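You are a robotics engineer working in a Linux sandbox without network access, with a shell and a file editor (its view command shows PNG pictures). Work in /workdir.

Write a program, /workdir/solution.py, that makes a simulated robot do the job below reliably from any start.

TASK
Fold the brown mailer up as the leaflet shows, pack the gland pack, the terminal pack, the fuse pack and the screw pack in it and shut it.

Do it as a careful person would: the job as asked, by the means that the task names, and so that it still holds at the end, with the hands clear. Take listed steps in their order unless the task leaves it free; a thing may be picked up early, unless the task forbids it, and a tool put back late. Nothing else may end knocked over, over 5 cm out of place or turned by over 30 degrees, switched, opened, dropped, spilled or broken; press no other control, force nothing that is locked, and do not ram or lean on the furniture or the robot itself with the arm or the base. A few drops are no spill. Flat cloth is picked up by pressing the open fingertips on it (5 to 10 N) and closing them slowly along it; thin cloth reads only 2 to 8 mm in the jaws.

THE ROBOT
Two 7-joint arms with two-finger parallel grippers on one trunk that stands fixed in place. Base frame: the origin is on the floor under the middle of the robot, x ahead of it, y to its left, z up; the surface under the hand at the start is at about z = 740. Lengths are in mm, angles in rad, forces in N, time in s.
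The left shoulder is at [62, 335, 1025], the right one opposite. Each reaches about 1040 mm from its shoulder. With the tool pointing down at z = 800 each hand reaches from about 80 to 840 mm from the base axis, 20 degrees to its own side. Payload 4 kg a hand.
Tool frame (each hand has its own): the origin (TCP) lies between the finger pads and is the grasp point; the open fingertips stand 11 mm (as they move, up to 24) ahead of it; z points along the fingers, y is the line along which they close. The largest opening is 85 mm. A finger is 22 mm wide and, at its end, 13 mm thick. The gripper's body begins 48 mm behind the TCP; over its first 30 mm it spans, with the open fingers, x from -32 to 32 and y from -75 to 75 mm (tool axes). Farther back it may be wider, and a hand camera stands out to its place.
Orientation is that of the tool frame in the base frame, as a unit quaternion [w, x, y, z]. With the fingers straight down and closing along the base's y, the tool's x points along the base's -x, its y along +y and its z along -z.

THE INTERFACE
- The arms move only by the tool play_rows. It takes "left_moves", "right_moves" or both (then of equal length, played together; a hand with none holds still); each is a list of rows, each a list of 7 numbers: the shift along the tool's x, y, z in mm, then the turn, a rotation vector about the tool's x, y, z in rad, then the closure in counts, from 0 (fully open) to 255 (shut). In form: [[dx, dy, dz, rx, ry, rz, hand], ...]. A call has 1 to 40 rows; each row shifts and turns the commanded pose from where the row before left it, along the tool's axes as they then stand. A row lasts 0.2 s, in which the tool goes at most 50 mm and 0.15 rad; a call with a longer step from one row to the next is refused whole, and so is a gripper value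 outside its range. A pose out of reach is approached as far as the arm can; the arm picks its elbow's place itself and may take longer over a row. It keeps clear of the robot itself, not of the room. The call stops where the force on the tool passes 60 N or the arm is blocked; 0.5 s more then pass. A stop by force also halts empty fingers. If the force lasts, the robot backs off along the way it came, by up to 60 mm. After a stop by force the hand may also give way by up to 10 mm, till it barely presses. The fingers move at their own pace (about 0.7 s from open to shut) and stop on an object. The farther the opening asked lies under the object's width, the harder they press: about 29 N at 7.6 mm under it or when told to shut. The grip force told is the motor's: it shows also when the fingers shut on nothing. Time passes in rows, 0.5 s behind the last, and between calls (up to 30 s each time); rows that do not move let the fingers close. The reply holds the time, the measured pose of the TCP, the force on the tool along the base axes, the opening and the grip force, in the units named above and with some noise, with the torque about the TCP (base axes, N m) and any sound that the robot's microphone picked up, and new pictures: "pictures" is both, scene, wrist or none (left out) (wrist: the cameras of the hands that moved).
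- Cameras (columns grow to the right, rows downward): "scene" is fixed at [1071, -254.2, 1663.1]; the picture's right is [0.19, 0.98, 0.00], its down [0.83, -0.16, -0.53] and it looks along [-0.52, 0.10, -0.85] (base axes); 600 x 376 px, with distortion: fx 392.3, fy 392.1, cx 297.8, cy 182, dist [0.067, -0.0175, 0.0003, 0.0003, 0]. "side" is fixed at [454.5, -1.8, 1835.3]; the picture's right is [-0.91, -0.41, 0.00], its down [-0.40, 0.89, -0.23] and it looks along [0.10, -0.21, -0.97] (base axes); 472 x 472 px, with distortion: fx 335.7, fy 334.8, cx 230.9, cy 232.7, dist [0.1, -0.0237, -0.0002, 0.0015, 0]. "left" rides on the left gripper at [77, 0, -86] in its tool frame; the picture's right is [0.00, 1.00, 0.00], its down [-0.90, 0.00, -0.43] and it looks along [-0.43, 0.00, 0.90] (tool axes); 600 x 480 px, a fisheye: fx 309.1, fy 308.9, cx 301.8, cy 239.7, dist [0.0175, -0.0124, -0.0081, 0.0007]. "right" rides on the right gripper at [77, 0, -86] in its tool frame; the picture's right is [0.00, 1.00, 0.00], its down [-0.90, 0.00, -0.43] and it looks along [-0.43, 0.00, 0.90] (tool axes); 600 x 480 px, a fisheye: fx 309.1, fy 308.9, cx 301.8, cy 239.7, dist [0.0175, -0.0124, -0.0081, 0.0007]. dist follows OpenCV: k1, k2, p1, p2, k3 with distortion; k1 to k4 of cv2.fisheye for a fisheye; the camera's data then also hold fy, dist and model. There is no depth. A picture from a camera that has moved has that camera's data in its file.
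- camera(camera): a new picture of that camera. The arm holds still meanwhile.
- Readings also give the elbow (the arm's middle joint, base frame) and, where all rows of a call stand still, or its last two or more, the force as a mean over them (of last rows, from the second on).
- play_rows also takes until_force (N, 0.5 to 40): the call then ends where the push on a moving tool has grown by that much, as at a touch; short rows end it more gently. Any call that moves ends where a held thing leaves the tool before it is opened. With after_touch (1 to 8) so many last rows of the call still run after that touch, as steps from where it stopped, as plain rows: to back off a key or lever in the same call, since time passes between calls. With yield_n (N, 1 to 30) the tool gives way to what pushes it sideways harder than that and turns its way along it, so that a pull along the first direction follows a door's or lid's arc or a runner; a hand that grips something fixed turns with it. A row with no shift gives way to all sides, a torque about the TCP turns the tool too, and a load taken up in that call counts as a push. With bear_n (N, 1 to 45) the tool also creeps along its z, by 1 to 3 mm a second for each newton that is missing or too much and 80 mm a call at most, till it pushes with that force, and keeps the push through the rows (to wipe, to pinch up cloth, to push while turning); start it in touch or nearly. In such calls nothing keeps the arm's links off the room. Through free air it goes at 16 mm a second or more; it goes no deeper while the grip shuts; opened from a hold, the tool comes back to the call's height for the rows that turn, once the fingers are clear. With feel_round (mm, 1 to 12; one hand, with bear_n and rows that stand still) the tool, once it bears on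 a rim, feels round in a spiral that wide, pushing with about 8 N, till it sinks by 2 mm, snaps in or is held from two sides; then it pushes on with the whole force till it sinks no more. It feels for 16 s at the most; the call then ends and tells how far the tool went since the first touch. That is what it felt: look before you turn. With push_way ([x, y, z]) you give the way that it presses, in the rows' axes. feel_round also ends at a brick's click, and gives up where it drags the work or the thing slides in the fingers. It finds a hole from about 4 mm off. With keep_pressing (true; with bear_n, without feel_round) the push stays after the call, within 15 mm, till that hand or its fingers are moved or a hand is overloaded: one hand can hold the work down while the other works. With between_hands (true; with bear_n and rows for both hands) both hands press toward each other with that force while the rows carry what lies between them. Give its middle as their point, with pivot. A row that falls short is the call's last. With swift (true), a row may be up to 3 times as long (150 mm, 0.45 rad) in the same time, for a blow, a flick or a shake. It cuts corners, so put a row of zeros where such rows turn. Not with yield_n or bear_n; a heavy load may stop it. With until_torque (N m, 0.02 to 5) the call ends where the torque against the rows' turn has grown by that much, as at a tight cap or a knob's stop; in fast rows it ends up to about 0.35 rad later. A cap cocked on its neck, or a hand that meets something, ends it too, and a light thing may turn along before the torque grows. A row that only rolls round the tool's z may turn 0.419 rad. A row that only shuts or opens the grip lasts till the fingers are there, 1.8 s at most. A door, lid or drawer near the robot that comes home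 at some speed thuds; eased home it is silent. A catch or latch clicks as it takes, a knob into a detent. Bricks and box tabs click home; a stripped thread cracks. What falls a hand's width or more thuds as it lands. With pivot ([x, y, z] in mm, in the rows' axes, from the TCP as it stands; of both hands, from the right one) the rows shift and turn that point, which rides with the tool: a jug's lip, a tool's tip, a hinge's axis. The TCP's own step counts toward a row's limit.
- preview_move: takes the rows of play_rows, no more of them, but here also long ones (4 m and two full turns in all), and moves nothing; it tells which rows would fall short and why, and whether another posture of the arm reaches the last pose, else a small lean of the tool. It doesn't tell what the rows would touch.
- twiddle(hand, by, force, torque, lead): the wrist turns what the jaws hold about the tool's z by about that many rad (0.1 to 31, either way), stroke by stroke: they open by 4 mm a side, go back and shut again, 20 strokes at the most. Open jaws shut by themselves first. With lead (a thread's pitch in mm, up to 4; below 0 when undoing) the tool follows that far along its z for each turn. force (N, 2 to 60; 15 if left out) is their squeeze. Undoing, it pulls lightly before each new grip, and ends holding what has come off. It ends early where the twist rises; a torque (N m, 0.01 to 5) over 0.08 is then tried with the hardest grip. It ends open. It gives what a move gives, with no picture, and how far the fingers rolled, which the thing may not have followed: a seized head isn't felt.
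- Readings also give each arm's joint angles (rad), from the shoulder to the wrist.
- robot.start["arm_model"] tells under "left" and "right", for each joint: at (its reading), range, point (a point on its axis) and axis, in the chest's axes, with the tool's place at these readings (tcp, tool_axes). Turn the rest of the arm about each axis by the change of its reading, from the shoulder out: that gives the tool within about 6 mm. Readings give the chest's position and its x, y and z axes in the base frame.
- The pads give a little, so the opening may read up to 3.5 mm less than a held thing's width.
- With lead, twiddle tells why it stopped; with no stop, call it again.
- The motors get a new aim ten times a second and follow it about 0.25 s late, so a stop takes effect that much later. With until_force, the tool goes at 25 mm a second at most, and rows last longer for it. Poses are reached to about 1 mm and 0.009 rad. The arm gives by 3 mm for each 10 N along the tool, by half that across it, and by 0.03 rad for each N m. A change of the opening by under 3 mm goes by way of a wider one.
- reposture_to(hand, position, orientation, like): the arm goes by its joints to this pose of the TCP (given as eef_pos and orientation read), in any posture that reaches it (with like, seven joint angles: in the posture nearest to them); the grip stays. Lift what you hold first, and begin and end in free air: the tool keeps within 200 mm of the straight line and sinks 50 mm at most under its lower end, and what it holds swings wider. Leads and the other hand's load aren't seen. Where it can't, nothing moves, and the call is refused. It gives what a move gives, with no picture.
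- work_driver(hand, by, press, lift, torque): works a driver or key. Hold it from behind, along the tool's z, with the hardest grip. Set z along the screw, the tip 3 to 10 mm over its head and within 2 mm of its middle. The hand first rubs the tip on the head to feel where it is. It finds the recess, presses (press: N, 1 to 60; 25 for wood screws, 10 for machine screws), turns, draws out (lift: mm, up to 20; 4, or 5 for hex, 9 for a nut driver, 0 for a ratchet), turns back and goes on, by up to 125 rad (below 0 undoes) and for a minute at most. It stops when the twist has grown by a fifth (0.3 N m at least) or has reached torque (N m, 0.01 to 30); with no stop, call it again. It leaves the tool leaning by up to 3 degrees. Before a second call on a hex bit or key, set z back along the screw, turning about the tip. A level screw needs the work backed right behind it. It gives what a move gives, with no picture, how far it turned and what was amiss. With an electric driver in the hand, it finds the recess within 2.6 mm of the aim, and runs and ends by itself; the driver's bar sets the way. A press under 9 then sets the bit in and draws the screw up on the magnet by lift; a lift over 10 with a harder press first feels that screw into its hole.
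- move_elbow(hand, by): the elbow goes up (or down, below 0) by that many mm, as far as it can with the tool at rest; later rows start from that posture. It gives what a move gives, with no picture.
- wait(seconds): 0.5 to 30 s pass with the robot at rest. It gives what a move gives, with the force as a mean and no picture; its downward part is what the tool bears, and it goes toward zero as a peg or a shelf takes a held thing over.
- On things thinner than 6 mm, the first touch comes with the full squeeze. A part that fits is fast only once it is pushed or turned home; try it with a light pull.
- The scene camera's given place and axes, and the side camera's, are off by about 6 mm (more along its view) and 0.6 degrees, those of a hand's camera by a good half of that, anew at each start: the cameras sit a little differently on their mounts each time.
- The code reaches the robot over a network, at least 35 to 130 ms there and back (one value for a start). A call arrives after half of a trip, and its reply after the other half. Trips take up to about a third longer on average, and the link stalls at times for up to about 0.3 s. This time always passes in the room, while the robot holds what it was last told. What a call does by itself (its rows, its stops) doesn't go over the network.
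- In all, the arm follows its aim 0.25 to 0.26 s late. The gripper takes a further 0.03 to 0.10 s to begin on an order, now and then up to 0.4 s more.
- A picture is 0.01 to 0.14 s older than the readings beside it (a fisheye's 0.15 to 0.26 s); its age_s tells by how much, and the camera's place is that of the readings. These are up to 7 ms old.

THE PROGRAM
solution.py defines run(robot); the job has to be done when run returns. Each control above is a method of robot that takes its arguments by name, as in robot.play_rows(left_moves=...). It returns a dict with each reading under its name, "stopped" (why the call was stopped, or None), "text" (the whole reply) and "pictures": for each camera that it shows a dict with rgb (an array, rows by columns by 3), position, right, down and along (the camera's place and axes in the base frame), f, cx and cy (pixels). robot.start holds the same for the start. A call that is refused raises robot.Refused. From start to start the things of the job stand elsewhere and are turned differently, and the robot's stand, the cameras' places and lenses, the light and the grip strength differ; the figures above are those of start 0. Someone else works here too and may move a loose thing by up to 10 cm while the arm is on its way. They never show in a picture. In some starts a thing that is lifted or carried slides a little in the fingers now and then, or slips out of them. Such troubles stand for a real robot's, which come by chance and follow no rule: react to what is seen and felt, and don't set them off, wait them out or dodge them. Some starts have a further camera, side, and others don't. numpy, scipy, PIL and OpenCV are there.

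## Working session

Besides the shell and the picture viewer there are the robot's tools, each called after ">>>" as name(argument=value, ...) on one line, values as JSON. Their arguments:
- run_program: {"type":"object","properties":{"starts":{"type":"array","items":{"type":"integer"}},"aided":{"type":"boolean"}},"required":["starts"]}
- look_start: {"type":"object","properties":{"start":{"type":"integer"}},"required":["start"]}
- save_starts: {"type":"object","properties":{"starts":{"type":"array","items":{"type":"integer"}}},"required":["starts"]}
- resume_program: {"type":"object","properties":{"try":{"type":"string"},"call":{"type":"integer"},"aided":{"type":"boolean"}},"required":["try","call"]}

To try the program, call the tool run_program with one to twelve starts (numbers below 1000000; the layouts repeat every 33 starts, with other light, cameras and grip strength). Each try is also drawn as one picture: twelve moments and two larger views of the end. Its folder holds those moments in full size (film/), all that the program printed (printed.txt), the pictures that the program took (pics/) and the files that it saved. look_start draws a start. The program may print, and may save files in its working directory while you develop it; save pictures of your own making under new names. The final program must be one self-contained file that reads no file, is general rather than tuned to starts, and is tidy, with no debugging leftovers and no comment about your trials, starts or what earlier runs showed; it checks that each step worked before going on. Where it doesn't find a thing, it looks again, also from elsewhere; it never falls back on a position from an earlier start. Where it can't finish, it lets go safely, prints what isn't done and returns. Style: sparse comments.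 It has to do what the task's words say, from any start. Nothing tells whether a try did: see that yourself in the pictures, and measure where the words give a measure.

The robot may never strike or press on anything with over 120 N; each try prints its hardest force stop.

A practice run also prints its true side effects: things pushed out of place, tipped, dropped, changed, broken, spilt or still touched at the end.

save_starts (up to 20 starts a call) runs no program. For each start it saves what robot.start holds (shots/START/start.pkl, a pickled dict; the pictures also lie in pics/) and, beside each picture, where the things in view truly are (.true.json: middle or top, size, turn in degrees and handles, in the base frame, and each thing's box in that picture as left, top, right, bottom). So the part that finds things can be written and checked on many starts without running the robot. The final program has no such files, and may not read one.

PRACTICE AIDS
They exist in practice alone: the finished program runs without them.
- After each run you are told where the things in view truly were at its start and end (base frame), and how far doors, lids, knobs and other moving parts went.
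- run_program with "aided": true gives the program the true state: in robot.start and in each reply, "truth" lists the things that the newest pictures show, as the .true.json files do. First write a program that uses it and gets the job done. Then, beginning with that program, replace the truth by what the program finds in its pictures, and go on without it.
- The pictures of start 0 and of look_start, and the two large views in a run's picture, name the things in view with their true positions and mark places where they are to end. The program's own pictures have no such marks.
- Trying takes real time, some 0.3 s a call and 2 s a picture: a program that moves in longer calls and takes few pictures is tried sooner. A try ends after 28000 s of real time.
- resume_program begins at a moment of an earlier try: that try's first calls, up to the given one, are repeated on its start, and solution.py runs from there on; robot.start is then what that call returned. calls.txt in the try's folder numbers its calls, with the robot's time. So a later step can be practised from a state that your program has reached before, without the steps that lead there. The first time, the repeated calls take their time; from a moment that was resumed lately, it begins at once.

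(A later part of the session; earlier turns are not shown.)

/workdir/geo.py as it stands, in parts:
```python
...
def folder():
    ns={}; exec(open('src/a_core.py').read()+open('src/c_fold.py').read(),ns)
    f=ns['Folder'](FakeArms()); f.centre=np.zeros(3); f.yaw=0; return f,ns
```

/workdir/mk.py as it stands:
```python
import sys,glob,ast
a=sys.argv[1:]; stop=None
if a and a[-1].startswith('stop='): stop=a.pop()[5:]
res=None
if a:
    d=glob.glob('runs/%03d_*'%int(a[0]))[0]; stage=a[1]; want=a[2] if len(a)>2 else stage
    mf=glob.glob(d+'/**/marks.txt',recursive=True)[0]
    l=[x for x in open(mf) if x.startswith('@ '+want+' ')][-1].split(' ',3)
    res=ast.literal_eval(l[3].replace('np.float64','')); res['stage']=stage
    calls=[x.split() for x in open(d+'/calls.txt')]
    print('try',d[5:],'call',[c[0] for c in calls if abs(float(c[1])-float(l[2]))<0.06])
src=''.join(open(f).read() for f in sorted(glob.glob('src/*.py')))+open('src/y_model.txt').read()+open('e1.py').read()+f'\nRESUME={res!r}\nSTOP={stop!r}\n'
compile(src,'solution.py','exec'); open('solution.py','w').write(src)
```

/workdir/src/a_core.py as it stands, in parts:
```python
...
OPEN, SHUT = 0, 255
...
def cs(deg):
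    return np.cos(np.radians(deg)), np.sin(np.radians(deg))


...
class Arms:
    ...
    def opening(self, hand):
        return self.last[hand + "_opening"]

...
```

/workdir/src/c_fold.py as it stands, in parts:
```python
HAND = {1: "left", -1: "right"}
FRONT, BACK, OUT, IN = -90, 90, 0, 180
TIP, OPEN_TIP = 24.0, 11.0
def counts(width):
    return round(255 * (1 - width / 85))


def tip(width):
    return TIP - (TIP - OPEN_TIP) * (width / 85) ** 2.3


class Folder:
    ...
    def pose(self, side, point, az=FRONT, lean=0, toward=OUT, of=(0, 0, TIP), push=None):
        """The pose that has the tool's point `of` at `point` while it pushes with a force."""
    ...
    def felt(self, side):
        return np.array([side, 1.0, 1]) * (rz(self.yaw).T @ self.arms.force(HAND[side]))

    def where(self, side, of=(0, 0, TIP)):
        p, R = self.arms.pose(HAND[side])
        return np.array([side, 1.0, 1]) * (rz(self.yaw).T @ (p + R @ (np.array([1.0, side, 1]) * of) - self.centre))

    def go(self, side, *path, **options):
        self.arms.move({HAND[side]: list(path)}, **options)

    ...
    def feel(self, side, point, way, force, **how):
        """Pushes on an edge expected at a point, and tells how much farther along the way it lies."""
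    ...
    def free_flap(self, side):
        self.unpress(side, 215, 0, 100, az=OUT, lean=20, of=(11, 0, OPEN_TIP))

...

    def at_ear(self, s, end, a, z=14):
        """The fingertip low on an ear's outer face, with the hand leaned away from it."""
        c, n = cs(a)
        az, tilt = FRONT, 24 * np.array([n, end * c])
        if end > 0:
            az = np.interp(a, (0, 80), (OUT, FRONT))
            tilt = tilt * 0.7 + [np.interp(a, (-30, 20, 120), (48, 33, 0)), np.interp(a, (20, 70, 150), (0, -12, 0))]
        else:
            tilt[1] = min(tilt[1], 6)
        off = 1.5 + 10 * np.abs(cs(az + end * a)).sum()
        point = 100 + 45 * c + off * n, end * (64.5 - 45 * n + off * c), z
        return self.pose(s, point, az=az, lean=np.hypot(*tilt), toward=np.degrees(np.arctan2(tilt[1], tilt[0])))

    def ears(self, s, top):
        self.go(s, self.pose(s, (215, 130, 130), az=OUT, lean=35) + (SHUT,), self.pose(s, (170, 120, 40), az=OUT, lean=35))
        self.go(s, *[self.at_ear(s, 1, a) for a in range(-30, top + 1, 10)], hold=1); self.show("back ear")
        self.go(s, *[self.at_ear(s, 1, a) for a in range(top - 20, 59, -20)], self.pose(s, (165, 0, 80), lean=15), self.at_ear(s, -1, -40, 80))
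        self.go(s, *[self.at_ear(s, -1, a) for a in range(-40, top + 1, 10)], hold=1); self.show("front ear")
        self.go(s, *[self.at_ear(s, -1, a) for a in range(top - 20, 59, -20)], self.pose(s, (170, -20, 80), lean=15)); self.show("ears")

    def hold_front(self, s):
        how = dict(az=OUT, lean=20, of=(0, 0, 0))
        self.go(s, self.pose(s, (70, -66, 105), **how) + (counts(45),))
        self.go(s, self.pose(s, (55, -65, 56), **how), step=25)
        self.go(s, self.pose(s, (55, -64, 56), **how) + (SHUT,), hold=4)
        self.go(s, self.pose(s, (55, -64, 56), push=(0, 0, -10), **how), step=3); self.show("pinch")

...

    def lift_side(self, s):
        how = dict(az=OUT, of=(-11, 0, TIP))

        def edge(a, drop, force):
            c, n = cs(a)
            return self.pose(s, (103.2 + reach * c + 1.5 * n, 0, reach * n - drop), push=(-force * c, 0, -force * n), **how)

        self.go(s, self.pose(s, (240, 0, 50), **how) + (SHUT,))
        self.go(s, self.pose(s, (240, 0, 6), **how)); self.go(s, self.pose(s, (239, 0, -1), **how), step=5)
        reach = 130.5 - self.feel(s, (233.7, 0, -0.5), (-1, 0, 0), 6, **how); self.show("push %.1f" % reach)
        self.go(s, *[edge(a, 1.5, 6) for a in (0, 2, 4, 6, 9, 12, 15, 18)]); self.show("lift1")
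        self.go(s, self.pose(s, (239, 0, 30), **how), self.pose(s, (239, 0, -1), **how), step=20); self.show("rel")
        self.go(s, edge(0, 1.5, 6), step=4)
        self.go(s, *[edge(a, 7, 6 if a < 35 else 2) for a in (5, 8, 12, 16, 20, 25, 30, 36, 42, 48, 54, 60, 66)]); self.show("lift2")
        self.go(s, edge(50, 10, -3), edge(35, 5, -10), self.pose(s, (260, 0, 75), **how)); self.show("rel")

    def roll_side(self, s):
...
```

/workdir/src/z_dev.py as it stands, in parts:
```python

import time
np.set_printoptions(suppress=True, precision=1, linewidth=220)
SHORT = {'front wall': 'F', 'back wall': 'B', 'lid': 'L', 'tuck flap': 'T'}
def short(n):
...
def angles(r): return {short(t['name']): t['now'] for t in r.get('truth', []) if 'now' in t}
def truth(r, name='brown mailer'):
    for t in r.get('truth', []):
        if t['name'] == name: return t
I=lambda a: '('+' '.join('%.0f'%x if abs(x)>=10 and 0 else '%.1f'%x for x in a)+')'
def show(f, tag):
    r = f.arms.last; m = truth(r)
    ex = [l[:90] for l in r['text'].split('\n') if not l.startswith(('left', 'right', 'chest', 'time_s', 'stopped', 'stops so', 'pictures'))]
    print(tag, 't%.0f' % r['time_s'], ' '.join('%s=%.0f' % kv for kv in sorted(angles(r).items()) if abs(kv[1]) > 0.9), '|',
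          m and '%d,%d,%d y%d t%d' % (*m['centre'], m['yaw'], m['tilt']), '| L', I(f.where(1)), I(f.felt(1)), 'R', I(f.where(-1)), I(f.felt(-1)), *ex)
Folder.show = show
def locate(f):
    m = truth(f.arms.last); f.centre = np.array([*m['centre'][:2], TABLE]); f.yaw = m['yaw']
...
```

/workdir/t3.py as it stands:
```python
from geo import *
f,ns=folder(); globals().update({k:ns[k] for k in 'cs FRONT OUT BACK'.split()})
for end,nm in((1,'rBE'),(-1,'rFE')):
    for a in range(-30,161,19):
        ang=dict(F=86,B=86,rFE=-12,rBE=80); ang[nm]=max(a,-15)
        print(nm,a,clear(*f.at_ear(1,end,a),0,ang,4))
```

```bash
cd /workdir && cat > e1.py <<'E'
def test(f):
    s=1; locate(f); top=160
    def p(tag):
        r=f.arms.last; print(tag,{k:v for k,v in angles(r).items() if k in('F','rFE','rBE','B','rOW','rWT')},truth(r)['centre'],I(f.where(1)),I(f.felt(1)),I(f.felt(-1)))
    f.go(s, f.pose(s, (215, 130, 130), az=OUT, lean=35) + (SHUT,), f.pose(s, (170, 120, 40), az=OUT, lean=35))
    f.go(s, *[f.at_ear(s, 1, a) for a in range(-30, top + 1, 10)], hold=1); p("back ear")
    f.go(s, *[f.at_ear(s, 1, a) for a in range(top - 20, 59, -20)]); p('ret')
    f.go(s, f.pose(s, (165, 0, 80), lean=15), f.at_ear(s, -1, -40, 80)); p('over')
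    for A in (range(-40,1,10),range(10,41,10),range(50,81,10),range(90,121,10),range(130,161,10)):
        f.go(s, *[f.at_ear(s, -1, a) for a in A]); p(A[-1])
    f.go(s, *[f.at_ear(s, -1, a) for a in range(top - 20, 59, -20)], f.pose(s, (170, -20, 80), lean=15)); p("ears")
STAGES=[('ears1',test),('lift1',lambda f:(locate(f),f.lift_side(1))),('roll1',lambda f:f.roll_side(1))]
E
python3 mk.py 27 ears1
```

```text
try 027_start13 call ['38']
```

>>> resume_program(try="027_start13", call=38, aided=true)

```text
start 13: the program ran to its end; ended at 148 s after 32 calls; force stops 0; side effects: kit box left inner is still touched; picture: runs/031_start13/film.png
truly, at the start (base frame, mm): brown mailer middle [675.0, 100.0, 741.0], turned 97.0 degrees; gland pack middle [732.0, 377.0, 751.0], turned -51.0 degrees; brown mailer inside top [671.0, 100.0, 743.0], turned 97.0 degrees; terminal pack middle [564.0, -339.0, 750.0], turned 5.0 degrees; fuse pack middle [528.0, 341.0, 749.0], turned -80.0 degrees; screw pack middle [600.0, -181.0, 749.0], turned -57.0 degrees; brown mailer right inner wall middle [650.0, 303.0, 741.0], turned to 0.0 degrees (shut 90.0, open 0.0); brown mailer right back ear middle [566.0, 216.0, 741.0], turned to 0.0 degrees (shut 90.0, open 0.0); brown mailer left lid wing middle [501.0, -38.0, 741.0], turned to 0.0 degrees (shut 90.0, open 0.0); brown mailer right wall top middle [654.0, 269.0, 741.0], turned to 0.0 degrees (shut 90.0, open 0.0); brown mailer right lid wing middle [471.0, 191.0, 741.0], turned to 0.0 degrees (shut 90.0, open 0.0); brown mailer left back ear middle [598.0, -39.0, 741.0], turned to 0.0 degrees (shut 90.0, open 0.0); brown mailer right outer wall middle [658.0, 234.0, 741.0], turned to 0.0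 degrees (shut 90.0, open 0.0); brown mailer left inner wall middle [701.0, -102.0, 741.0], turned to 0.0 degrees (shut 90.0, open 0.0); brown mailer left wall top middle [697.0, -68.0, 741.0], turned to 0.0 degrees (shut 90.0, open 0.0); brown mailer left outer wall middle [692.0, -34.0, 741.0], turned to 0.0 degrees (shut 90.0, open 0.0)
truly, at the end (base frame, mm): brown mailer middle [504.0, 3.0, 742.0], turned 91.0 degrees; gland pack middle [732.0, 377.0, 751.0], turned -51.0 degrees; brown mailer inside top [500.0, 3.0, 743.0], turned 91.0 degrees; terminal pack middle [564.0, -339.0, 750.0], turned 5.0 degrees; fuse pack middle [528.0, 341.0, 749.0], turned -80.0 degrees; screw pack middle [519.0, -250.0, 749.0], turned -4.0 degrees; brown mailer left inner wall middle [509.0, -201.0, 741.0], turned to 0.5 degrees (shut 90.0, open 0.0); brown mailer left wall top middle [508.0, -167.0, 741.0], turned to -0.5 degrees (shut 90.0, open 0.0); brown mailer left outer wall middle [507.0, -132.0, 742.0], turned to -0.0 degrees (shut 90.0, open 0.0); brown mailer right front ear middle [542.0, 106.0, 776.0], turned to 86.1 degrees (shut 90.0, open 0.0); brown mailer right back ear middle [454.0, 112.0, 779.0], turned to 70.1 degrees (shut 90.0, open 0.0); brown mailer right lid wing middle [400.0, 116.0, 863.0], turned to 0.0 degrees (shut 90.0, open 0.0); brown mailer left back ear middle [430.0, -127.0, 769.0], turned to -8.5 degrees (shut 90.0, open 0.0); brown mailer left front ear middle [582.0, -123.0, 770.0], turned to -12.1 degrees (shut 90.0, open 0.0); brown mailer right outer wall middle [501.0, 138.0, 742.0], turned to 0.3 degrees (shut 90.0, open 0.0); brown mailer lid middle [403.0, 1.0, 861.0], turned to 2.1 degrees (shut 90.0, open 0.0)
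truly, parts that move: brown mailer right inner wall turns from 90 (shut) to 0 (open) degrees: 0 at the start, -0.2 to 6.8 on the way, -0.2 at the end; brown mailer right back ear turns from 90 (shut) to 0 (open) degrees: 0 at the start, -10.3 to 155.5 on the way, 70.1 at the end; brown mailer left lid wing turns from 90 (shut) to 0 (open) degrees: 0 at the start, 0 to 0 on the way, 0 at the end; brown mailer right wall top turns from 90 (shut) to 0 (open) degrees: 0 at the start, -0.4 to 7.4 on the way, -0.4 at the end; brown mailer right lid wing turns from 90 (shut) to 0 (open) degrees: 0 at the start, 0 to 0 on the way, 0 at the end; brown mailer left back ear turns from 90 (shut) to 0 (open) degrees: 0 at the start, -10.3 to 0 on the way, -8.5 at the end; brown mailer right outer wall turns from 90 (shut) to 0 (open) degrees: 0 at the start, -7.8 to 10.2 on the way, 0.3 at the end; brown mailer left inner wall turns from 90 (shut) to 0 (open) degrees: 0 at the start, 0 to 0.5 on the way, 0.5 at the end
9, 'rOW': 0.0, 'rBE': 70.1, 'rWT': 1.0, 'F': 85.0} [502.0, 3.0, 742.0] (91.7 -18.1 14.2) (1.3 -0.4 -0.7) (3.5 2.8 30.7)
160 {'rFE': 170.0, 'F': 80.5, 'rOW': 0.0, 'rBE': 70.1, 'rWT': 1.0} [503.0, 3.0, 742.0] (64.2 -36.2 13.4) (1.3 1.2 0.3) (2.5 4.3 31.4)
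ears {'rFE': 86.2, 'rWT': 1.0, 'rOW': 0.0, 'rBE': 70.1} [503.0, 3.0, 742.0] (171.8 -19.7 82.3) (0.6 0.6 0.4) (1.4 2.9 30.7)
-- lift1
push 130.9 t120 lBE=-8 lFE=-12 rBE=70 rFE=86 rIW=1 rWT=1 | 503,3,742 y92 t0 | L (245.1 0.2 1.1) (4.4 0.4 0.1) R (199.2 4.6 -7.0) (2.9 3.6 32.0)
lift1 t122 lBE=-8 lFE=-12 rBE=70 rFE=86 rIW=7 rOW=10 rWT=7 | 503,3,742 y92 t0 | L (238.5 0.1 39.7) (2.7 -0.8 0.3) R (199.2 4.6 -7.0) (3.2 4.0 30.5)
rel t123 lBE=-8 lFE=-12 rBE=70 rFE=86 | 503,3,742 y92 t0 | L (250.9 0.7 0.4) (-0.6 0.0 0.1) R (199.2 4.6 -7.0) (3.1 3.7 32.0)
lift2 t128 lBE=-8 lFE=-12 rBE=70 rFE=86 | 504,3,742 y91 t0 | L (169.9 0.4 112.6) (-0.1 0.2 -0.9) R (199.2 4.5 -7.0) (2.7 3.0 31.2)
rel t129 lBE=-8 lFE=-12 rBE=70 | 504,3,742 y91 t0 | L (273.2 0.9 75.6) (-0.6 0.4 -0.8) R (199.2 4.4 -7.0) (2.7 3.5 31.1)
-- roll1
up t135 lBE=-8 lFE=-12 rBE=70 rFE=86 | 504,3,742 y91 t0 | L (147.8 -1.0 115.2) (-0.5 0.1 1.0) R (199.2 4.4 -7.0) (2.4 2.8 30.5)
45 t136 L=2 lBE=-8 lFE=-12 rBE=70 rFE=86 | 504,3,742 y91 t0 | L (95.2 -0.7 102.3) (0.5 0.3 0.0) R (199.2 4.4 -7.0) (2.5 2.1 32.0)
90 t138 lBE=-8 lFE=-12 rBE=70 rFE=86 | 504,3,742 y91 t0 | L (86.4 -0.1 70.2) (-0.6 0.1 0.0) R (199.2 4.4 -7.0) (2.1 3.1 31.4)
down t138 lBE=-8 lFE=-12 rBE=70 rFE=86 | 504,3,742 y91 t0 | L (87.5 -0.2 53.7) (0.5 0.1 -0.3) R (199.2 4.4 -7.0) (2.2 3.9 32.1)
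down t140 F=80 lBE=-8 lFE=-12 rBE=70 rFE=86 | 504,3,742 y91 t0 | L (87.6 0.3 36.8) (-0.3 0.5 -0.7) R (199.2 4.4 -7.0) (2.4 1.9 30.9)
w30 30.1 t140 lBE=-8 lFE=-12 rBE=70 rFE=86 | 504,3,742 y91 t0 | L (91.1 0.4 37.2) (-0.4 0.6 0.2) R (199.2 4.4 -7.0) (2.5 3.6 32.0)
w20 20.1 t142 lBE=-8 lFE=-12 rBE=70 rFE=86 | 504,3,742 y91 t0 | L (97.1 -0.2 38.0) (-0.9 0.3 0.2) R (199.2 4.4 -7.0) (2.0 2.7 31.1)
w14 14.1 t142 lBE=-8 lFE=-12 rBE=70 rFE=86 | 504,3,742 y91 t0 | L (99.4 -0.3 38.4) (0.6 0.3 0.3) R (199.2 4.4 -7.0) (1.7 2.6 31.5)
shut 0.0 t144 lBE=-8 lFE=-12 rBE=70 rFE=86 | 504,3,742 y91 t0 | L (99.5 0.1 38.8) (0.3 0.0 -0.0) R (199.2 4.4 -7.0) (2.3 3.3 31.3)
seat 0.0 t146 lBE=-8 lFE=-12 rBE=70 rFE=86 | 504,3,742 y91 t0 | L (99.6 1.0 32.9) (-0.1 0.4 -0.2) R (199.1 4.3 -7.1) (2.7 2.9 31.1)
off t148 L=2 lBE=-8 lFE=-12 rBE=70 rFE=86 | 504,3,742 y91 t0 | L (99.2 -0.3 99.6) (-0.1 0.3 -0.3) R (199.1 4.3 -7.1) (2.6 2.9 30.8)
```

```bash
cd /workdir && cut -c1-210 runs/031_start13/printed.txt | head -11
```

```text
-- ears1
back ear {'rBE': 155.5, 'B': 81.6, 'rOW': 0.2, 'F': 85.2, 'rWT': 0.2} [509.0, 5.0, 742.0] (62.4 35.8 13.9) (-0.4 -0.4 0.3) (0.8 2.9 32.0)
ret {'rBE': 70.1, 'rOW': 0.2, 'rWT': 0.2, 'rFE': -12.1} [509.0, 5.0, 742.0] (134.3 33.3 14.0) (-0.8 0.6 -0.5) (1.3 2.0 31.5)
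over {'rFE': -12.1, 'F': 85.2, 'rOW': 0.2, 'rWT': 0.2} [509.0, 5.0, 742.0] (125.3 -103.2 80.4) (0.5 0.0 0.2) (0.9 3.1 31.6)
0 {'rFE': -1.4, 'rOW': 0.2, 'rWT': 0.2, 'rBE': 70.1} [509.0, 5.0, 742.0] (144.6 -75.1 14.2) (-1.0 -0.6 0.7) (1.9 2.4 31.0)
40 {'rFE': 37.5, 'rOW': 0.2, 'rWT': 0.2, 'rBE': 70.1} [509.0, 5.0, 742.0] (145.3 -46.0 14.4) (0.6 -0.7 -0.6) (1.2 2.4 31.0)
80 {'rFE': 63.4, 'rOW': -7.8, 'rWT': 3.3, 'rBE': 70.1} [504.0, 4.0, 745.0] (129.0 -26.5 15.9) (10.7 -4.3 2.6) (3.2 4.1 32.2)
120 {'rFE': 127.9, 'rOW': 0.0, 'rBE': 70.1, 'rWT': 1.0, 'F': 85.0} [502.0, 3.0, 742.0] (91.7 -18.1 14.2) (1.3 -0.4 -0.7) (3.5 2.8 30.7)
160 {'rFE': 170.0, 'F': 80.5, 'rOW': 0.0, 'rBE': 70.1, 'rWT': 1.0} [503.0, 3.0, 742.0] (64.2 -36.2 13.4) (1.3 1.2 0.3) (2.5 4.3 31.4)
ears {'rFE': 86.2, 'rWT': 1.0, 'rOW': 0.0, 'rBE': 70.1} [503.0, 3.0, 742.0] (171.8 -19.7 82.3) (0.6 0.6 0.4) (1.4 2.9 30.7)
-- lift1
```

```bash
cd /workdir
python3 - <<'E'
s=open('src/c_fold.py').read()
s=s.replace("def at_ear(self, s, end, a, z=14):","def at_ear(self, s, end, a, z=None):")
s=s.replace('''        az, tilt = FRONT, 24 * np.array([n, end * c])
''','''        az, tilt = FRONT, 26 * np.array([n, end * c])
        z = z or np.interp(a, (10, 40), (15, 24 if end < 0 else 16))
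''').replace("tilt = tilt * 0.7 +","tilt = tilt * 0.65 +")
a=s.index("    def lift_side")
s=s[:a]+'''    def side_wall(self, s):
        how, gap = dict(az=OUT, of=(-11, 0, TIP)), 40

        def at(u, z, width=gap):
            return self.pose(s, (u, 0, z), of=(0, width / 2, tip(width))) + (counts(width),)

        def behind(a):
            c, n = cs(a)
            az = np.interp(a, (34, 58), (OUT, FRONT))
            off = np.abs(cs(az)) @ (11, 12.5)
            return self.pose(s, (103.2 + 127 * c + off, 0, 127 * n - np.interp(a, (20, 40), (3, 20))), az=az)

        def edge(a):
            c, n = cs(a)
            return at(103.2 + 127 * c + 12.5, 127 * n - 20)

        def over(b):
            c, n = cs(b)
            r = np.interp(b, (20, 90), (42, 32))
            return at(103.2 - 7 * cs(b / 2)[1] - r * n + 7 * c, 64.6 + 7 * cs(b / 2)[0] + r * c + 1.5 * n)

        self.go(s, self.pose(s, (241, 0, 50), **how) + (SHUT,))
        self.go(s, self.pose(s, (241, 0, 6), **how)); self.go(s, self.pose(s, (240, 0, -1), **how), step=5)
        end = 233.7 - self.feel(s, (233.7, 0, -1), (-1, 0, 0), 8, **how); self.show("push %.1f" % end)
        self.go(s, *[self.pose(s, (end - z * z / 170, 0, z), push=(-9 + z / 10, 0, 0), **how) for z in (-1, 2, 5, 9, 14, 20, 26, 32, 38)]); self.show("lift")
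        self.go(s, *[behind(a) for a in range(26, 35, 4)]); self.show("34")
        self.go(s, *[behind(a) for a in range(38, 59, 4)]); self.show("58")
        self.go(s, *[at(103.2 + 127 * cs(58)[0] + 12.5, 127 * cs(58)[1] - 20, w) for w in (8, 16, 24, 32, 40)], hold=1); self.show("open")
        self.go(s, *[edge(a) for a in range(62, 87, 6)]); self.show("up")
        self.go(s, *[over(b) for b in range(0, 46, 15)]); self.show("45")
        self.go(s, *[over(b) for b in range(60, 91, 15)]); self.show("90")
        self.go(s, at(67, 55), step=10); self.show("down")
        self.go(s, at(67, 38), step=10); self.show("down")
        for w in (30, 20, 14):
            self.go(s, at(106 - w, 37, w), hold=1); self.show("w%d %.1f" % (w, self.arms.opening(HAND[s])))
        self.go(s, at(94.7, 37, 10)[:2] + (SHUT,), hold=3); self.show("shut %.1f" % self.arms.opening(HAND[s]))
        self.go(s, at(94.7, 31, 10)[:2] + (SHUT,), step=2, hold=2); self.show("seat %.1f" % self.arms.opening(HAND[s]))
        self.go(s, at(94.7, 35, 10)[:2] + (counts(30),), hold=3)
        self.go(s, at(85, 100, 30)); self.show("off")
'''
open('src/c_fold.py','w').write(s)
s=open('src/z_dev.py').read()
s=s.replace('''    r = f.arms.last; m = truth(r)
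''','''    r = f.arms.last; m = truth(r)
''').replace("'| L', I(f.where(1)), I(f.felt(1)), 'R', I(f.where(-1)), I(f.felt(-1)), *ex)","*[x for s in SIDES for x in ('|', I(f.where(s)), I(f.felt(s)))], *ex)").replace("import time\n","import time\nSIDES=(1,-1)\n")
open('src/z_dev.py','w').write(s)
E
cat > e1.py <<'E'
SIDES=(1,)
STAGES=[('ears1',lambda f:(locate(f),f.ears(1,160))),('side1',lambda f:(locate(f),f.side_wall(1)))]
E
python3 t3.py | tail -11; python3 mk.py 27 ears1
```

```text
rFE -30 
rFE -11 tip-rFE 0(z20)
rFE 8 tip-rFE -0(z20)
rFE 27 tip-rFE -0(z30) finger-rFE 4(z39)
rFE 46 tip-rFE -0(z35) finger-rFE 4(z44)
rFE 65 tip-rFE -0(z35)
rFE 84 tip-rFE 0(z34)
rFE 103 tip-rFE 1(z34)
rFE 122 tip-rFE 1(z33)
rFE 141 tip-rFE 1(z32) finger-rFE 4(z42)
rFE 160 tip-rFE 0(z31) finger-rFE 3(z41)
try 027_start13 call ['38']
```

>>> resume_program(try="027_start13", call=38, aided=true)

```text
start 13: the program ran to its end; ended at 141 s after 25 calls; force stops 0; side effects: kit box left inner is still touched; picture: runs/032_start13/film.png
truly, at the start (base frame, mm): brown mailer middle [675.0, 100.0, 741.0], turned 97.0 degrees; gland pack middle [732.0, 377.0, 751.0], turned -51.0 degrees; brown mailer inside top [671.0, 100.0, 743.0], turned 97.0 degrees; terminal pack middle [564.0, -339.0, 750.0], turned 5.0 degrees; fuse pack middle [528.0, 341.0, 749.0], turned -80.0 degrees; screw pack middle [600.0, -181.0, 749.0], turned -57.0 degrees; brown mailer right inner wall middle [650.0, 303.0, 741.0], turned to 0.0 degrees (shut 90.0, open 0.0); brown mailer right back ear middle [566.0, 216.0, 741.0], turned to 0.0 degrees (shut 90.0, open 0.0); brown mailer left lid wing middle [501.0, -38.0, 741.0], turned to 0.0 degrees (shut 90.0, open 0.0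); brown mailer right wall top middle [654.0, 269.0, 741.0], turned to 0.0 degrees (shut 90.0, open 0.0); brown mailer right lid wing middle [471.0, 191.0, 741.0], turned to 0.0 degrees (shut 90.0, open 0.0); brown mailer left back ear middle [598.0, -39.0, 741.0], turned to 0.0 degrees (shut 90.0, open 0.0); brown mailer right outer wall middle [658.0, 234.0, 741.0], turned to 0.0 degrees (shut 90.0, open 0.0); brown mailer left inner wall middle [701.0, -102.0, 741.0], turned to 0.0 degrees (shut 90.0, open 0.0); brown mailer left wall top middle [697.0, -68.0, 741.0], turned to 0.0 degrees (shut 90.0, open 0.0); brown mailer left outer wall middle [692.0, -34.0, 741.0], turned to 0.0 degrees (shut 90.0, open 0.0)
truly, at the end (base frame, mm): brown mailer middle [505.0, 4.0, 742.0], turned 91.0 degrees; gland pack middle [732.0, 377.0, 751.0], turned -51.0 degrees; brown mailer inside top [501.0, 4.0, 743.0], turned 91.0 degrees; terminal pack middle [564.0, -339.0, 750.0], turned 5.0 degrees; fuse pack middle [528.0, 341.0, 749.0], turned -80.0 degrees; screw pack middle [519.0, -250.0, 749.0], turned -5.0 degrees; brown mailer left inner wall middle [509.0, -200.0, 741.0], turned to 0.5 degrees (shut 90.0, open 0.0); brown mailer left wall top middle [508.0, -166.0, 741.0], turned to -0.4 degrees (shut 90.0, open 0.0); brown mailer left outer wall middle [508.0, -131.0, 742.0], turned to -0.0 degrees (shut 90.0, open 0.0); brown mailer right back ear middle [457.0, 112.0, 778.0], turned to 71.1 degrees (shut 90.0, open 0.0); brown mailer right front ear middle [546.0, 108.0, 777.0], turned to 82.9 degrees (shut 90.0, open 0.0); brown mailer right lid wing middle [405.0, 118.0, 863.0], turned to 0.0 degrees (shut 90.0, open 0.0); brown mailer left back ear middle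 [431.0, -126.0, 769.0], turned to -7.5 degrees (shut 90.0, open 0.0); brown mailer left front ear middle [584.0, -123.0, 770.0], turned to -12.1 degrees (shut 90.0, open 0.0); brown mailer right outer wall middle [503.0, 139.0, 742.0], turned to -0.0 degrees (shut 90.0, open 0.0); brown mailer lid middle [407.0, 2.0, 862.0], turned to 2.3 degrees (shut 90.0, open 0.0)
truly, parts that move: brown mailer right inner wall turns from 90 (shut) to 0 (open) degrees: 0 at the start, -1.3 to 14.9 on the way, -1.3 at the end; brown mailer right back ear turns from 90 (shut) to 0 (open) degrees: 0 at the start, -10.3 to 157.8 on the way, 71.1 at the end; brown mailer left lid wing turns from 90 (shut) to 0 (open) degrees: 0 at the start, 0 to 0 on the way, 0 at the end; brown mailer right wall top turns from 90 (shut) to 0 (open) degrees: 0 at the start, 0 to 27.2 on the way, 15.1 at the end; brown mailer right lid wing turns from 90 (shut) to 0 (open) degrees: 0 at the start, 0 to 0 on the way, 0 at the end; brown mailer left back ear turns from 90 (shut) to 0 (open) degrees: 0 at the start, -10.3 to 0 on the way, -7.5 at the end; brown mailer right outer wall turns from 90 (shut) to 0 (open) degrees: 0 at the start, -0.2 to 9.5 on the way, -0 at the end; brown mailer left inner wall turns from 90 (shut) to 0 (open) degrees: 0 at the start, 0 to 0.5 on the way, 0.5 at the end
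-- ears1
back ear t98 B=80 lBE=-10 lFE=-12 rBE=158 | 511,4,742 y90 t0 | (63.6 36.4 15.5) (0.1 -0.2 0.0)
front ear t108 F=78 lBE=-8 lFE=-12 rBE=71 rFE=162 | 505,4,742 y91 t0 | (62.5 -34.1 23.7) (0.2 0.9 0.2)
ears t111 lBE=-8 lFE=-12 rBE=71 rFE=83 | 505,4,742 y91 t0 | (168.9 -17.6 81.1) (0.2 -0.4 -0.2)
-- side1
push 234.0 t118 lBE=-8 lFE=-12 rBE=71 rFE=83 | 505,4,742 y91 t0 | (245.0 1.4 -0.1) (7.5 2.1 2.8)
lift t120 lBE=-8 lFE=-12 rBE=71 rFE=83 rIW=9 rOW=10 rWT=10 | 505,4,742 y91 t0 | (237.0 1.0 39.0) (3.9 -1.0 1.0)
34 t121 lBE=-8 lFE=-12 rBE=71 rFE=83 rIW=15 rOW=8 rWT=27 | 505,4,742 y91 t0 | (222.5 1.0 56.3) (4.0 -0.6 2.6)
58 t124 lBE=-8 lFE=-12 rBE=71 rFE=83 rIW=-1 rWT=15 | 505,4,742 y91 t0 | (184.6 1.2 87.7) (-0.1 0.3 0.4)
open t126 lBE=-8 lFE=-12 rBE=71 rIW=-1 rWT=15 | 505,4,742 y91 t0 | (204.2 2.2 85.7) (1.0 -1.0 0.3)
up t128 lBE=-8 lFE=-12 rBE=71 rFE=83 rWT=15 | 505,4,742 y91 t0 | (146.4 1.4 104.6) (-0.4 -0.4 0.5)
45 t129 L=2 lBE=-8 lFE=-12 rBE=71 rFE=83 | 505,4,742 y91 t0 | (98.4 2.2 97.2) (-0.1 -0.4 0.3)
90 t130 lBE=-8 lFE=-12 rBE=71 rFE=83 rWT=15 | 505,4,742 y91 t0 | (87.5 2.4 69.3) (-0.1 -0.6 0.0)
down t131 lBE=-8 lFE=-12 rBE=71 rFE=83 rWT=15 | 505,4,742 y91 t0 | (87.8 1.6 52.9) (0.1 -0.8 -0.2)
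down t132 B=73 lBE=-8 lFE=-12 rBE=71 rFE=83 rWT=15 | 505,4,742 y91 t0 | (87.9 2.1 37.1) (0.7 0.3 0.2)
w30 30.2 t133 lBE=-8 lFE=-12 rBE=71 rFE=83 rWT=15 | 505,4,742 y91 t0 | (91.6 2.1 36.9) (-0.5 0.1 0.4)
w20 20.7 t134 lBE=-8 lFE=-12 rBE=71 rFE=83 rWT=15 | 505,4,742 y91 t0 | (97.4 1.4 37.3) (0.7 -0.3 -0.2)
w14 14.3 t135 lBE=-8 lFE=-12 rBE=71 rFE=83 rIW=-1 rWT=15 | 505,4,742 y91 t0 | (99.9 1.2 37.4) (0.4 0.5 -0.3)
shut 0.0 t137 lBE=-8 lFE=-12 rBE=71 rFE=83 rIW=-1 rWT=15 | 505,4,742 y91 t0 | (100.1 1.7 37.6) (0.0 0.3 0.1)
seat 0.0 t138 lBE=-8 lFE=-12 rBE=71 rFE=83 rIW=-1 rWT=15 | 505,4,742 y91 t0 | (100.8 1.3 31.8) (-0.0 0.2 0.3)
off t141 L=2 lBE=-8 lFE=-12 rBE=71 rFE=83 | 505,4,742 y91 t0 | (99.9 1.2 99.6) (-0.2 0.2 0.1)
```

```bash
cd /workdir && python3 - <<'E'
s=open('src/c_fold.py').read()
a=s.index("        def behind(a):"); b=s.index("        def over(b):")
s=s[:a]+'''        def behind(a, width=0):
            c, n = cs(a)
            r, lean = np.interp(a, (20, 36), (end - 107, 105)), np.interp(a, (14, 24, 60, 90), (0, 35, 35, 0))
            x, y = cs(np.interp(a, (36, 60), (0, 90)))
            corner = -11 * np.sign(round(x, 3)) * min(1, 3 * x), width / 2 + 9 * min(1, 3 * y), tip(width)
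            return self.pose(s, (103.2 + r * c, 0, r * n), az=-np.degrees(np.arctan2(y, x)), lean=lean, of=corner) + (counts(width),)

'''+s[b:]
s=s.replace("(42, 32))","(36, 32))")
a=s.index("        self.go(s, *[behind(a) for a in range(26"); b=s.index("        self.go(s, *[over(b) for b in range(0, 46")
s=s[:a]+'''        self.go(s, *[behind(a) for a in range(18, 25, 2)]); self.show("24")
        self.go(s, *[behind(a) for a in range(27, 37, 3)]); self.show("36")
        self.go(s, *[behind(a) for a in range(39, 61, 3)]); self.show("60")
        self.go(s, *[behind(a, w) for a, w in zip(range(63, 91, 3), range(4, 41, 4))], hold=1); self.show("up")
'''+s[b:]
s=s.replace("for z in (-1, 2, 5, 9, 14, 20, 26, 32, 38)","for z in (-1, 2, 5, 9, 14, 20, 26, 31)")
open('src/c_fold.py','w').write(s)
E
cat > e1.py <<'E'
SIDES=(1,)
def test(f):
    s=1; locate(f); top=160
    def p(tag):
        r=f.arms.last; print(tag,{k:v for k,v in angles(r).items() if k in('F','rFE','rBE','B','rOW','rWT')},truth(r)['centre'],I(f.where(1)),I(f.felt(1)))
    f.go(s, f.pose(s, (215, 130, 130), az=OUT, lean=35) + (SHUT,), f.pose(s, (170, 120, 40), az=OUT, lean=35))
    f.go(s, *[f.at_ear(s, 1, a) for a in range(-30, top + 1, 10)], hold=1)
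    f.go(s, *[f.at_ear(s, 1, a) for a in range(top - 20, 59, -20)])
    f.go(s, f.pose(s, (165, 0, 80), lean=15), f.at_ear(s, -1, -40, 80))
    for A in (range(-40,31,10),[40],[50],[60],[70],[80],[90],range(100,161,10)):
        f.go(s, *[f.at_ear(s, -1, a) for a in A],pictures='both'); p(A[-1])
    f.go(s, *[f.at_ear(s, -1, a) for a in range(top - 20, 59, -20)], f.pose(s, (170, -20, 80), lean=15)); p("ears")
STAGES=[('ears1',test),('side1',lambda f:(locate(f),f.side_wall(1)))]
E
python3 mk.py 27 ears1
```

```text
try 027_start13 call ['38']
```

>>> resume_program(try="027_start13", call=38, aided=true)

```text
start 13: the program ran to its end; ended at 149 s after 33 calls; force stops 0; side effects: kit box is still touched; kit box right side is still touched; kit box right inner is still touched; kit box left inner is still touched; picture: runs/033_start13/film.png
truly, at the start (base frame, mm): brown mailer middle [675.0, 100.0, 741.0], turned 97.0 degrees; gland pack middle [732.0, 377.0, 751.0], turned -51.0 degrees; brown mailer inside top [671.0, 100.0, 743.0], turned 97.0 degrees; terminal pack middle [564.0, -339.0, 750.0], turned 5.0 degrees; fuse pack middle [528.0, 341.0, 749.0], turned -80.0 degrees; screw pack middle [600.0, -181.0, 749.0], turned -57.0 degrees; brown mailer right inner wall middle [650.0, 303.0, 741.0], turned to 0.0 degrees (shut 90.0, open 0.0); brown mailer right back ear middle [566.0, 216.0, 741.0], turned to 0.0 degrees (shut 90.0, open 0.0); brown mailer left lid wing middle [501.0, -38.0, 741.0], turned to 0.0 degrees (shut 90.0, open 0.0); brown mailer right wall top middle [654.0, 269.0, 741.0], turned to 0.0 degrees (shut 90.0, open 0.0); brown mailer right lid wing middle [471.0, 191.0, 741.0], turned to 0.0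 degrees (shut 90.0, open 0.0); brown mailer left back ear middle [598.0, -39.0, 741.0], turned to 0.0 degrees (shut 90.0, open 0.0); brown mailer right outer wall middle [658.0, 234.0, 741.0], turned to 0.0 degrees (shut 90.0, open 0.0); brown mailer left inner wall middle [701.0, -102.0, 741.0], turned to 0.0 degrees (shut 90.0, open 0.0); brown mailer left wall top middle [697.0, -68.0, 741.0], turned to 0.0 degrees (shut 90.0, open 0.0); brown mailer left outer wall middle [692.0, -34.0, 741.0], turned to 0.0 degrees (shut 90.0, open 0.0)
truly, at the end (base frame, mm): brown mailer middle [507.0, -27.0, 837.0], turned 91.0 degrees; gland pack middle [732.0, 377.0, 751.0], turned -51.0 degrees; brown mailer inside top [503.0, -28.0, 839.0], turned 91.0 degrees; terminal pack middle [564.0, -339.0, 750.0], turned 5.0 degrees; fuse pack middle [528.0, 341.0, 749.0], turned -80.0 degrees; screw pack middle [519.0, -250.0, 749.0], turned -5.0 degrees; brown mailer left inner wall middle [509.0, -201.0, 741.0], turned to 12.9 degrees (shut 90.0, open 0.0); brown mailer left wall top middle [509.0, -166.0, 742.0], turned to 14.8 degrees (shut 90.0, open 0.0); brown mailer left outer wall middle [508.0, -135.0, 757.0], turned to 11.4 degrees (shut 90.0, open 0.0); brown mailer right outer wall middle [506.0, 51.0, 934.0], turned to 54.2 degrees (shut 90.0, open 0.0); brown mailer left back ear middle [431.0, -145.0, 778.0], turned to -9.3 degrees (shut 90.0, open 0.0); brown mailer left front ear middle [585.0, -143.0, 778.0], turned to -10.7 degrees (shut 90.0, open 0.0); brown mailer right back ear middle [461.0, 29.0, 931.0], turned to 84.5 degrees (shut 90.0, open 0.0); brown mailer right front ear middle [550.0, 29.0, 929.0], turned to 88.0 degrees (shut 90.0, open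 0.0); brown mailer right wall top middle [506.0, 49.0, 969.0], turned to 11.5 degrees (shut 90.0, open 0.0); brown mailer left lid wing middle [412.0, -195.0, 859.0], turned to 0.0 degrees (shut 90.0, open 0.0)
truly, parts that move: brown mailer right inner wall turns from 90 (shut) to 0 (open) degrees: 0 at the start, 0 to 15.8 on the way, 6.9 at the end; brown mailer right back ear turns from 90 (shut) to 0 (open) degrees: 0 at the start, -10.3 to 157.8 on the way, 84.5 at the end; brown mailer left lid wing turns from 90 (shut) to 0 (open) degrees: 0 at the start, 0 to 0 on the way, 0 at the end; brown mailer right wall top turns from 90 (shut) to 0 (open) degrees: 0 at the start, 0 to 21.5 on the way, 11.5 at the end; brown mailer right lid wing turns from 90 (shut) to 0 (open) degrees: 0 at the start, 0 to 0 on the way, 0 at the end; brown mailer left back ear turns from 90 (shut) to 0 (open) degrees: 0 at the start, -10.3 to 0 on the way, -9.3 at the end; brown mailer right outer wall turns from 90 (shut) to 0 (open) degrees: 0 at the start, -7.6 to 93.9 on the way, 54.2 at the end; brown mailer left inner wall turns from 90 (shut) to 0 (open) degrees: 0 at the start, 0 to 14 on the way, 12.9 at the end
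(3.5 -2.6 0.3)
80 {'rFE': 68.4, 'rOW': -7.6, 'rWT': 1.5, 'rBE': 71.1} [507.0, 4.0, 746.0] (126.0 -26.1 25.9) (8.2 -3.3 1.0)
90 {'rFE': 100.0, 'rOW': -1.4, 'rWT': 1.1, 'rBE': 71.1} [504.0, 3.0, 745.0] (111.2 -18.9 24.7) (1.4 0.1 -0.5)
160 {'rFE': 163.9, 'F': 75.9, 'rOW': 0.0, 'rBE': 71.1, 'rWT': 1.0} [504.0, 3.0, 742.0] (61.9 -36.4 24.8) (0.8 0.8 0.7)
ears {'rFE': 68.2, 'rWT': 0.9, 'rOW': 0.1, 'rBE': 71.1} [505.0, 4.0, 742.0] (172.4 -19.2 80.7) (-0.4 0.9 0.4)
-- side1
push 233.4 t124 lBE=-8 lFE=-12 rBE=71 rFE=68 rIW=1 | 506,4,742 y91 t0 | (244.4 0.5 1.2) (5.1 0.1 -0.1)
lift t126 lBE=-8 lFE=-12 rBE=71 rFE=68 rIW=8 rOW=7 rWT=9 | 506,4,742 y91 t0 | (239.1 0.1 32.6) (5.2 -1.2 1.2)
24 t127 lBE=-8 lFE=-12 rBE=71 rFE=68 rIW=16 rOW=7 rWT=21 | 506,4,742 y91 t0 | (223.9 0.3 46.0) (3.0 0.9 1.4)
36 t129 lBE=-8 lFE=-12 lIW=2 lOW=2 lWT=2 rBE=71 rFE=68 rIW=8 rOW=9 rWT=22 | 506,3,758 y91 t7 | (198.1 0.1 56.8) (1.8 -0.9 -0.2)
60 t132 lBE=-8 lFE=-11 lIW=8 lOW=7 lWT=8 rBE=71 rFE=69 rIW=5 rOW=7 rWT=16 | 506,-8,801 y91 t23 | (163.8 0.3 87.8) (0.4 0.2 -0.2)
up t135 lBE=-8 lFE=-11 lIW=11 lOW=9 lWT=11 rBE=71 rFE=73 rIW=7 rOW=45 rWT=19 | 506,-16,819 y91 t31 | (132.0 -0.1 104.4) (1.6 -0.3 1.8)
45 t137 lBE=-9 lFE=-11 lIW=13 lOW=12 lWT=15 rBE=75 rFE=76 rOW=52 rWT=14 | 507,-28,838 y91 t40 | (100.5 0.7 97.0) (3.9 0.0 2.1)
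90 t138 lBE=-9 lFE=-11 lIW=14 lOW=12 lWT=15 rBE=81 rFE=82 rOW=66 rWT=12 | 507,-31,843 y91 t42 | (86.1 -0.5 70.9) (3.8 0.1 2.2)
down t139 lBE=-9 lFE=-11 lIW=13 lOW=12 lWT=15 rBE=86 rFE=86 rOW=80 rWT=12 | 507,-27,838 y91 t39 | (87.4 -0.4 56.3) (3.0 0.6 2.9)
down t140 lBE=-9 lFE=-11 lIW=11 lOW=10 lWT=14 rBE=104 rFE=105 rOW=94 rWT=12 | 507,-22,831 y91 t36 | (89.2 -0.8 40.2) (7.3 0.4 5.4)
w30 29.9 t141 lBE=-9 lFE=-11 lIW=11 lOW=10 lWT=14 rBE=104 rFE=105 rOW=94 rWT=12 | 507,-22,829 y91 t35 | (91.5 -0.3 38.7) (5.5 0.3 3.7)
w20 19.8 t142 lBE=-9 lFE=-11 lIW=11 lOW=10 lWT=14 rBE=96 rFE=97 rOW=92 rWT=12 | 507,-21,829 y91 t35 | (94.6 0.1 38.9) (3.7 0.8 1.9)
w14 13.8 t143 lBE=-9 lFE=-11 lIW=11 lOW=10 lWT=13 rBE=92 rFE=92 rOW=91 rWT=12 | 507,-21,828 y91 t35 | (97.6 0.0 38.0) (1.9 -0.3 1.2)
shut 0.0 t145 lBE=-9 lFE=-11 lIW=11 lOW=10 lWT=13 rBE=89 rFE=89 rOW=88 rWT=12 | 507,-21,828 y91 t35 | (98.8 -0.3 38.8) (2.1 -0.7 0.6)
seat 0.0 t146 lBE=-9 lFE=-11 lIW=11 lOW=10 lWT=13 rBE=91 rFE=90 rOW=90 rWT=12 | 507,-19,825 y91 t33 | (100.3 -0.3 34.1) (3.0 -0.6 1.4)
off t148 lBE=-9 lFE=-11 lIW=13 lOW=11 lWT=15 rBE=84 rFE=88 rOW=54 rWT=12 | 507,-27,837 y91 t39 | (99.5 -0.4 100.4) (1.7 -0.4 -0.8)
```

```bash
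cd /workdir && cut -c1-210 runs/033_start13/printed.txt | head -11; ls runs/033_start13/pics
```

```text
-- ears1
30 {'rFE': 30.2, 'rOW': 0.0, 'rWT': 0.2, 'rBE': 71.1} [510.0, 5.0, 744.0] (145.3 -54.0 22.7) (0.6 -1.1 -0.4)
40 {'rFE': 38.1, 'rOW': 0.0, 'rWT': 0.2, 'rBE': 71.1} [510.0, 5.0, 744.0] (144.6 -47.2 24.8) (0.7 -0.4 -0.3)
50 {'rFE': 48.4, 'rOW': 0.0, 'rWT': 0.2, 'rBE': 71.1} [510.0, 5.0, 743.0] (141.1 -39.8 25.7) (-0.1 -0.8 0.3)
60 {'rFE': 56.1, 'rOW': 0.0, 'rWT': 0.2, 'rBE': 71.1} [509.0, 5.0, 744.0] (136.4 -33.1 24.6) (1.3 -1.2 -0.8)
70 {'rFE': 62.4, 'rOW': -5.2, 'rWT': 0.4, 'rBE': 71.1} [509.0, 5.0, 746.0] (131.4 -28.2 25.3) (3.5 -2.6 0.3)
80 {'rFE': 68.4, 'rOW': -7.6, 'rWT': 1.5, 'rBE': 71.1} [507.0, 4.0, 746.0] (126.0 -26.1 25.9) (8.2 -3.3 1.0)
90 {'rFE': 100.0, 'rOW': -1.4, 'rWT': 1.1, 'rBE': 71.1} [504.0, 3.0, 745.0] (111.2 -18.9 24.7) (1.4 0.1 -0.5)
160 {'rFE': 163.9, 'F': 75.9, 'rOW': 0.0, 'rBE': 71.1, 'rWT': 1.0} [504.0, 3.0, 742.0] (61.9 -36.4 24.8) (0.8 0.8 0.7)
ears {'rFE': 68.2, 'rWT': 0.9, 'rOW': 0.1, 'rBE': 71.1} [505.0, 4.0, 742.0] (172.4 -19.2 80.7) (-0.4 0.9 0.4)
-- side1
063_left.json
063_left.png
063_scene.json
063_scene.png
064_left.json
064_left.png
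064_scene.json
064_scene.png
065_left.json
065_left.png
065_scene.json
065_scene.png
066_left.json
066_left.png
066_scene.json
066_scene.png
067_left.json
067_left.png
067_scene.json
067_scene.png
068_left.json
068_left.png
068_scene.json
068_scene.png
069_left.json
069_left.png
069_scene.json
069_scene.png
070_left.json
070_left.png
070_scene.json
070_scene.png
```

```bash
cd /workdir && python3 -c "
from PIL import Image
d='runs/033_start13/pics/'
W=Image.new('RGB',(1200,960))
for i,n in enumerate((65,68)):
    W.paste(Image.open(d+'%03d_left.png'%n),(600*i,0))
    W.paste(Image.open(d+'%03d_scene.png'%n).crop((220,110,420,270)).resize((600,480),Image.LANCZOS),(600*i,480))
W.save('v/a.png')"
```

```text
(no output)
```

View /workdir/v/a.png

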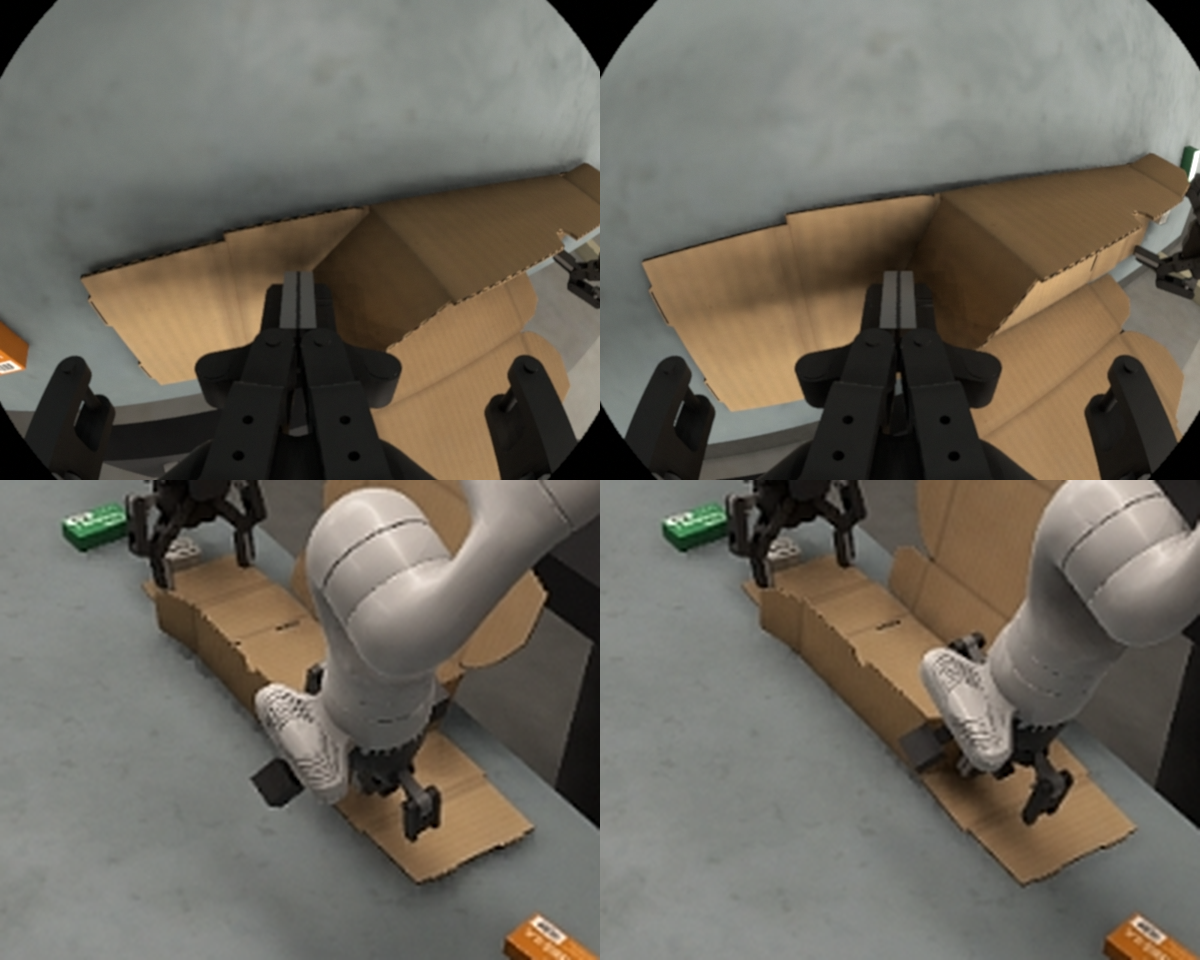

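```bash
cd /workdir; python3 - <<'E'
s=open('src/c_fold.py').read()
a=s.index("    def hold_front"); b=s.index("    def side_wall")
s=s[:a]+'''    def on_front(self, s, z=32, force=0):
        """Astride the front wall, which then leans out by three degrees."""
        return self.pose(s, (42, -62.5 - 1.5 - 0.052 * z, z), az=OUT, lean=20.2, toward=-8.5, push=(0, 0, -force))

    def hold_front(self, s):
        self.go(s, self.on_front(s, 95) + (counts(45),))
        self.go(s, self.on_front(s), step=25)
        self.go(s, self.on_front(s) + (SHUT,), hold=4)
        self.go(s, self.on_front(s, force=12), step=3); self.show("pinch")

    def free_front(self, s):
        self.go(s, self.on_front(s))
        self.go(s, self.on_front(s) + (counts(35),), hold=2)
        self.go(s, self.on_front(s, 95))

'''+s[b:]
s=s.replace('''        self.go(s, *[self.at_ear(s, 1, a) for a in range(-30, top + 1, 10)], hold=1); self.show("back ear")''','''        self.go(s, *[self.at_ear(s, 1, a) for a in range(-30, 51, 10)]); self.show("back ear")
        self.go(s, *[self.at_ear(s, 1, a) for a in range(60, top + 1, 10)], hold=1); self.show("back ear")''')
open('src/c_fold.py','w').write(s)
E
cat > e1.py <<'E'
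SIDES=(1,)
STAGES=[('ears1',lambda f:(f.free_flap(-1),locate(f),f.hold_front(-1),f.ears(1,160))),('side1',lambda f:(f.side_wall(1)))]
E
python3 mk.py 27 ears1
```

```text
try 027_start13 call ['38']
```

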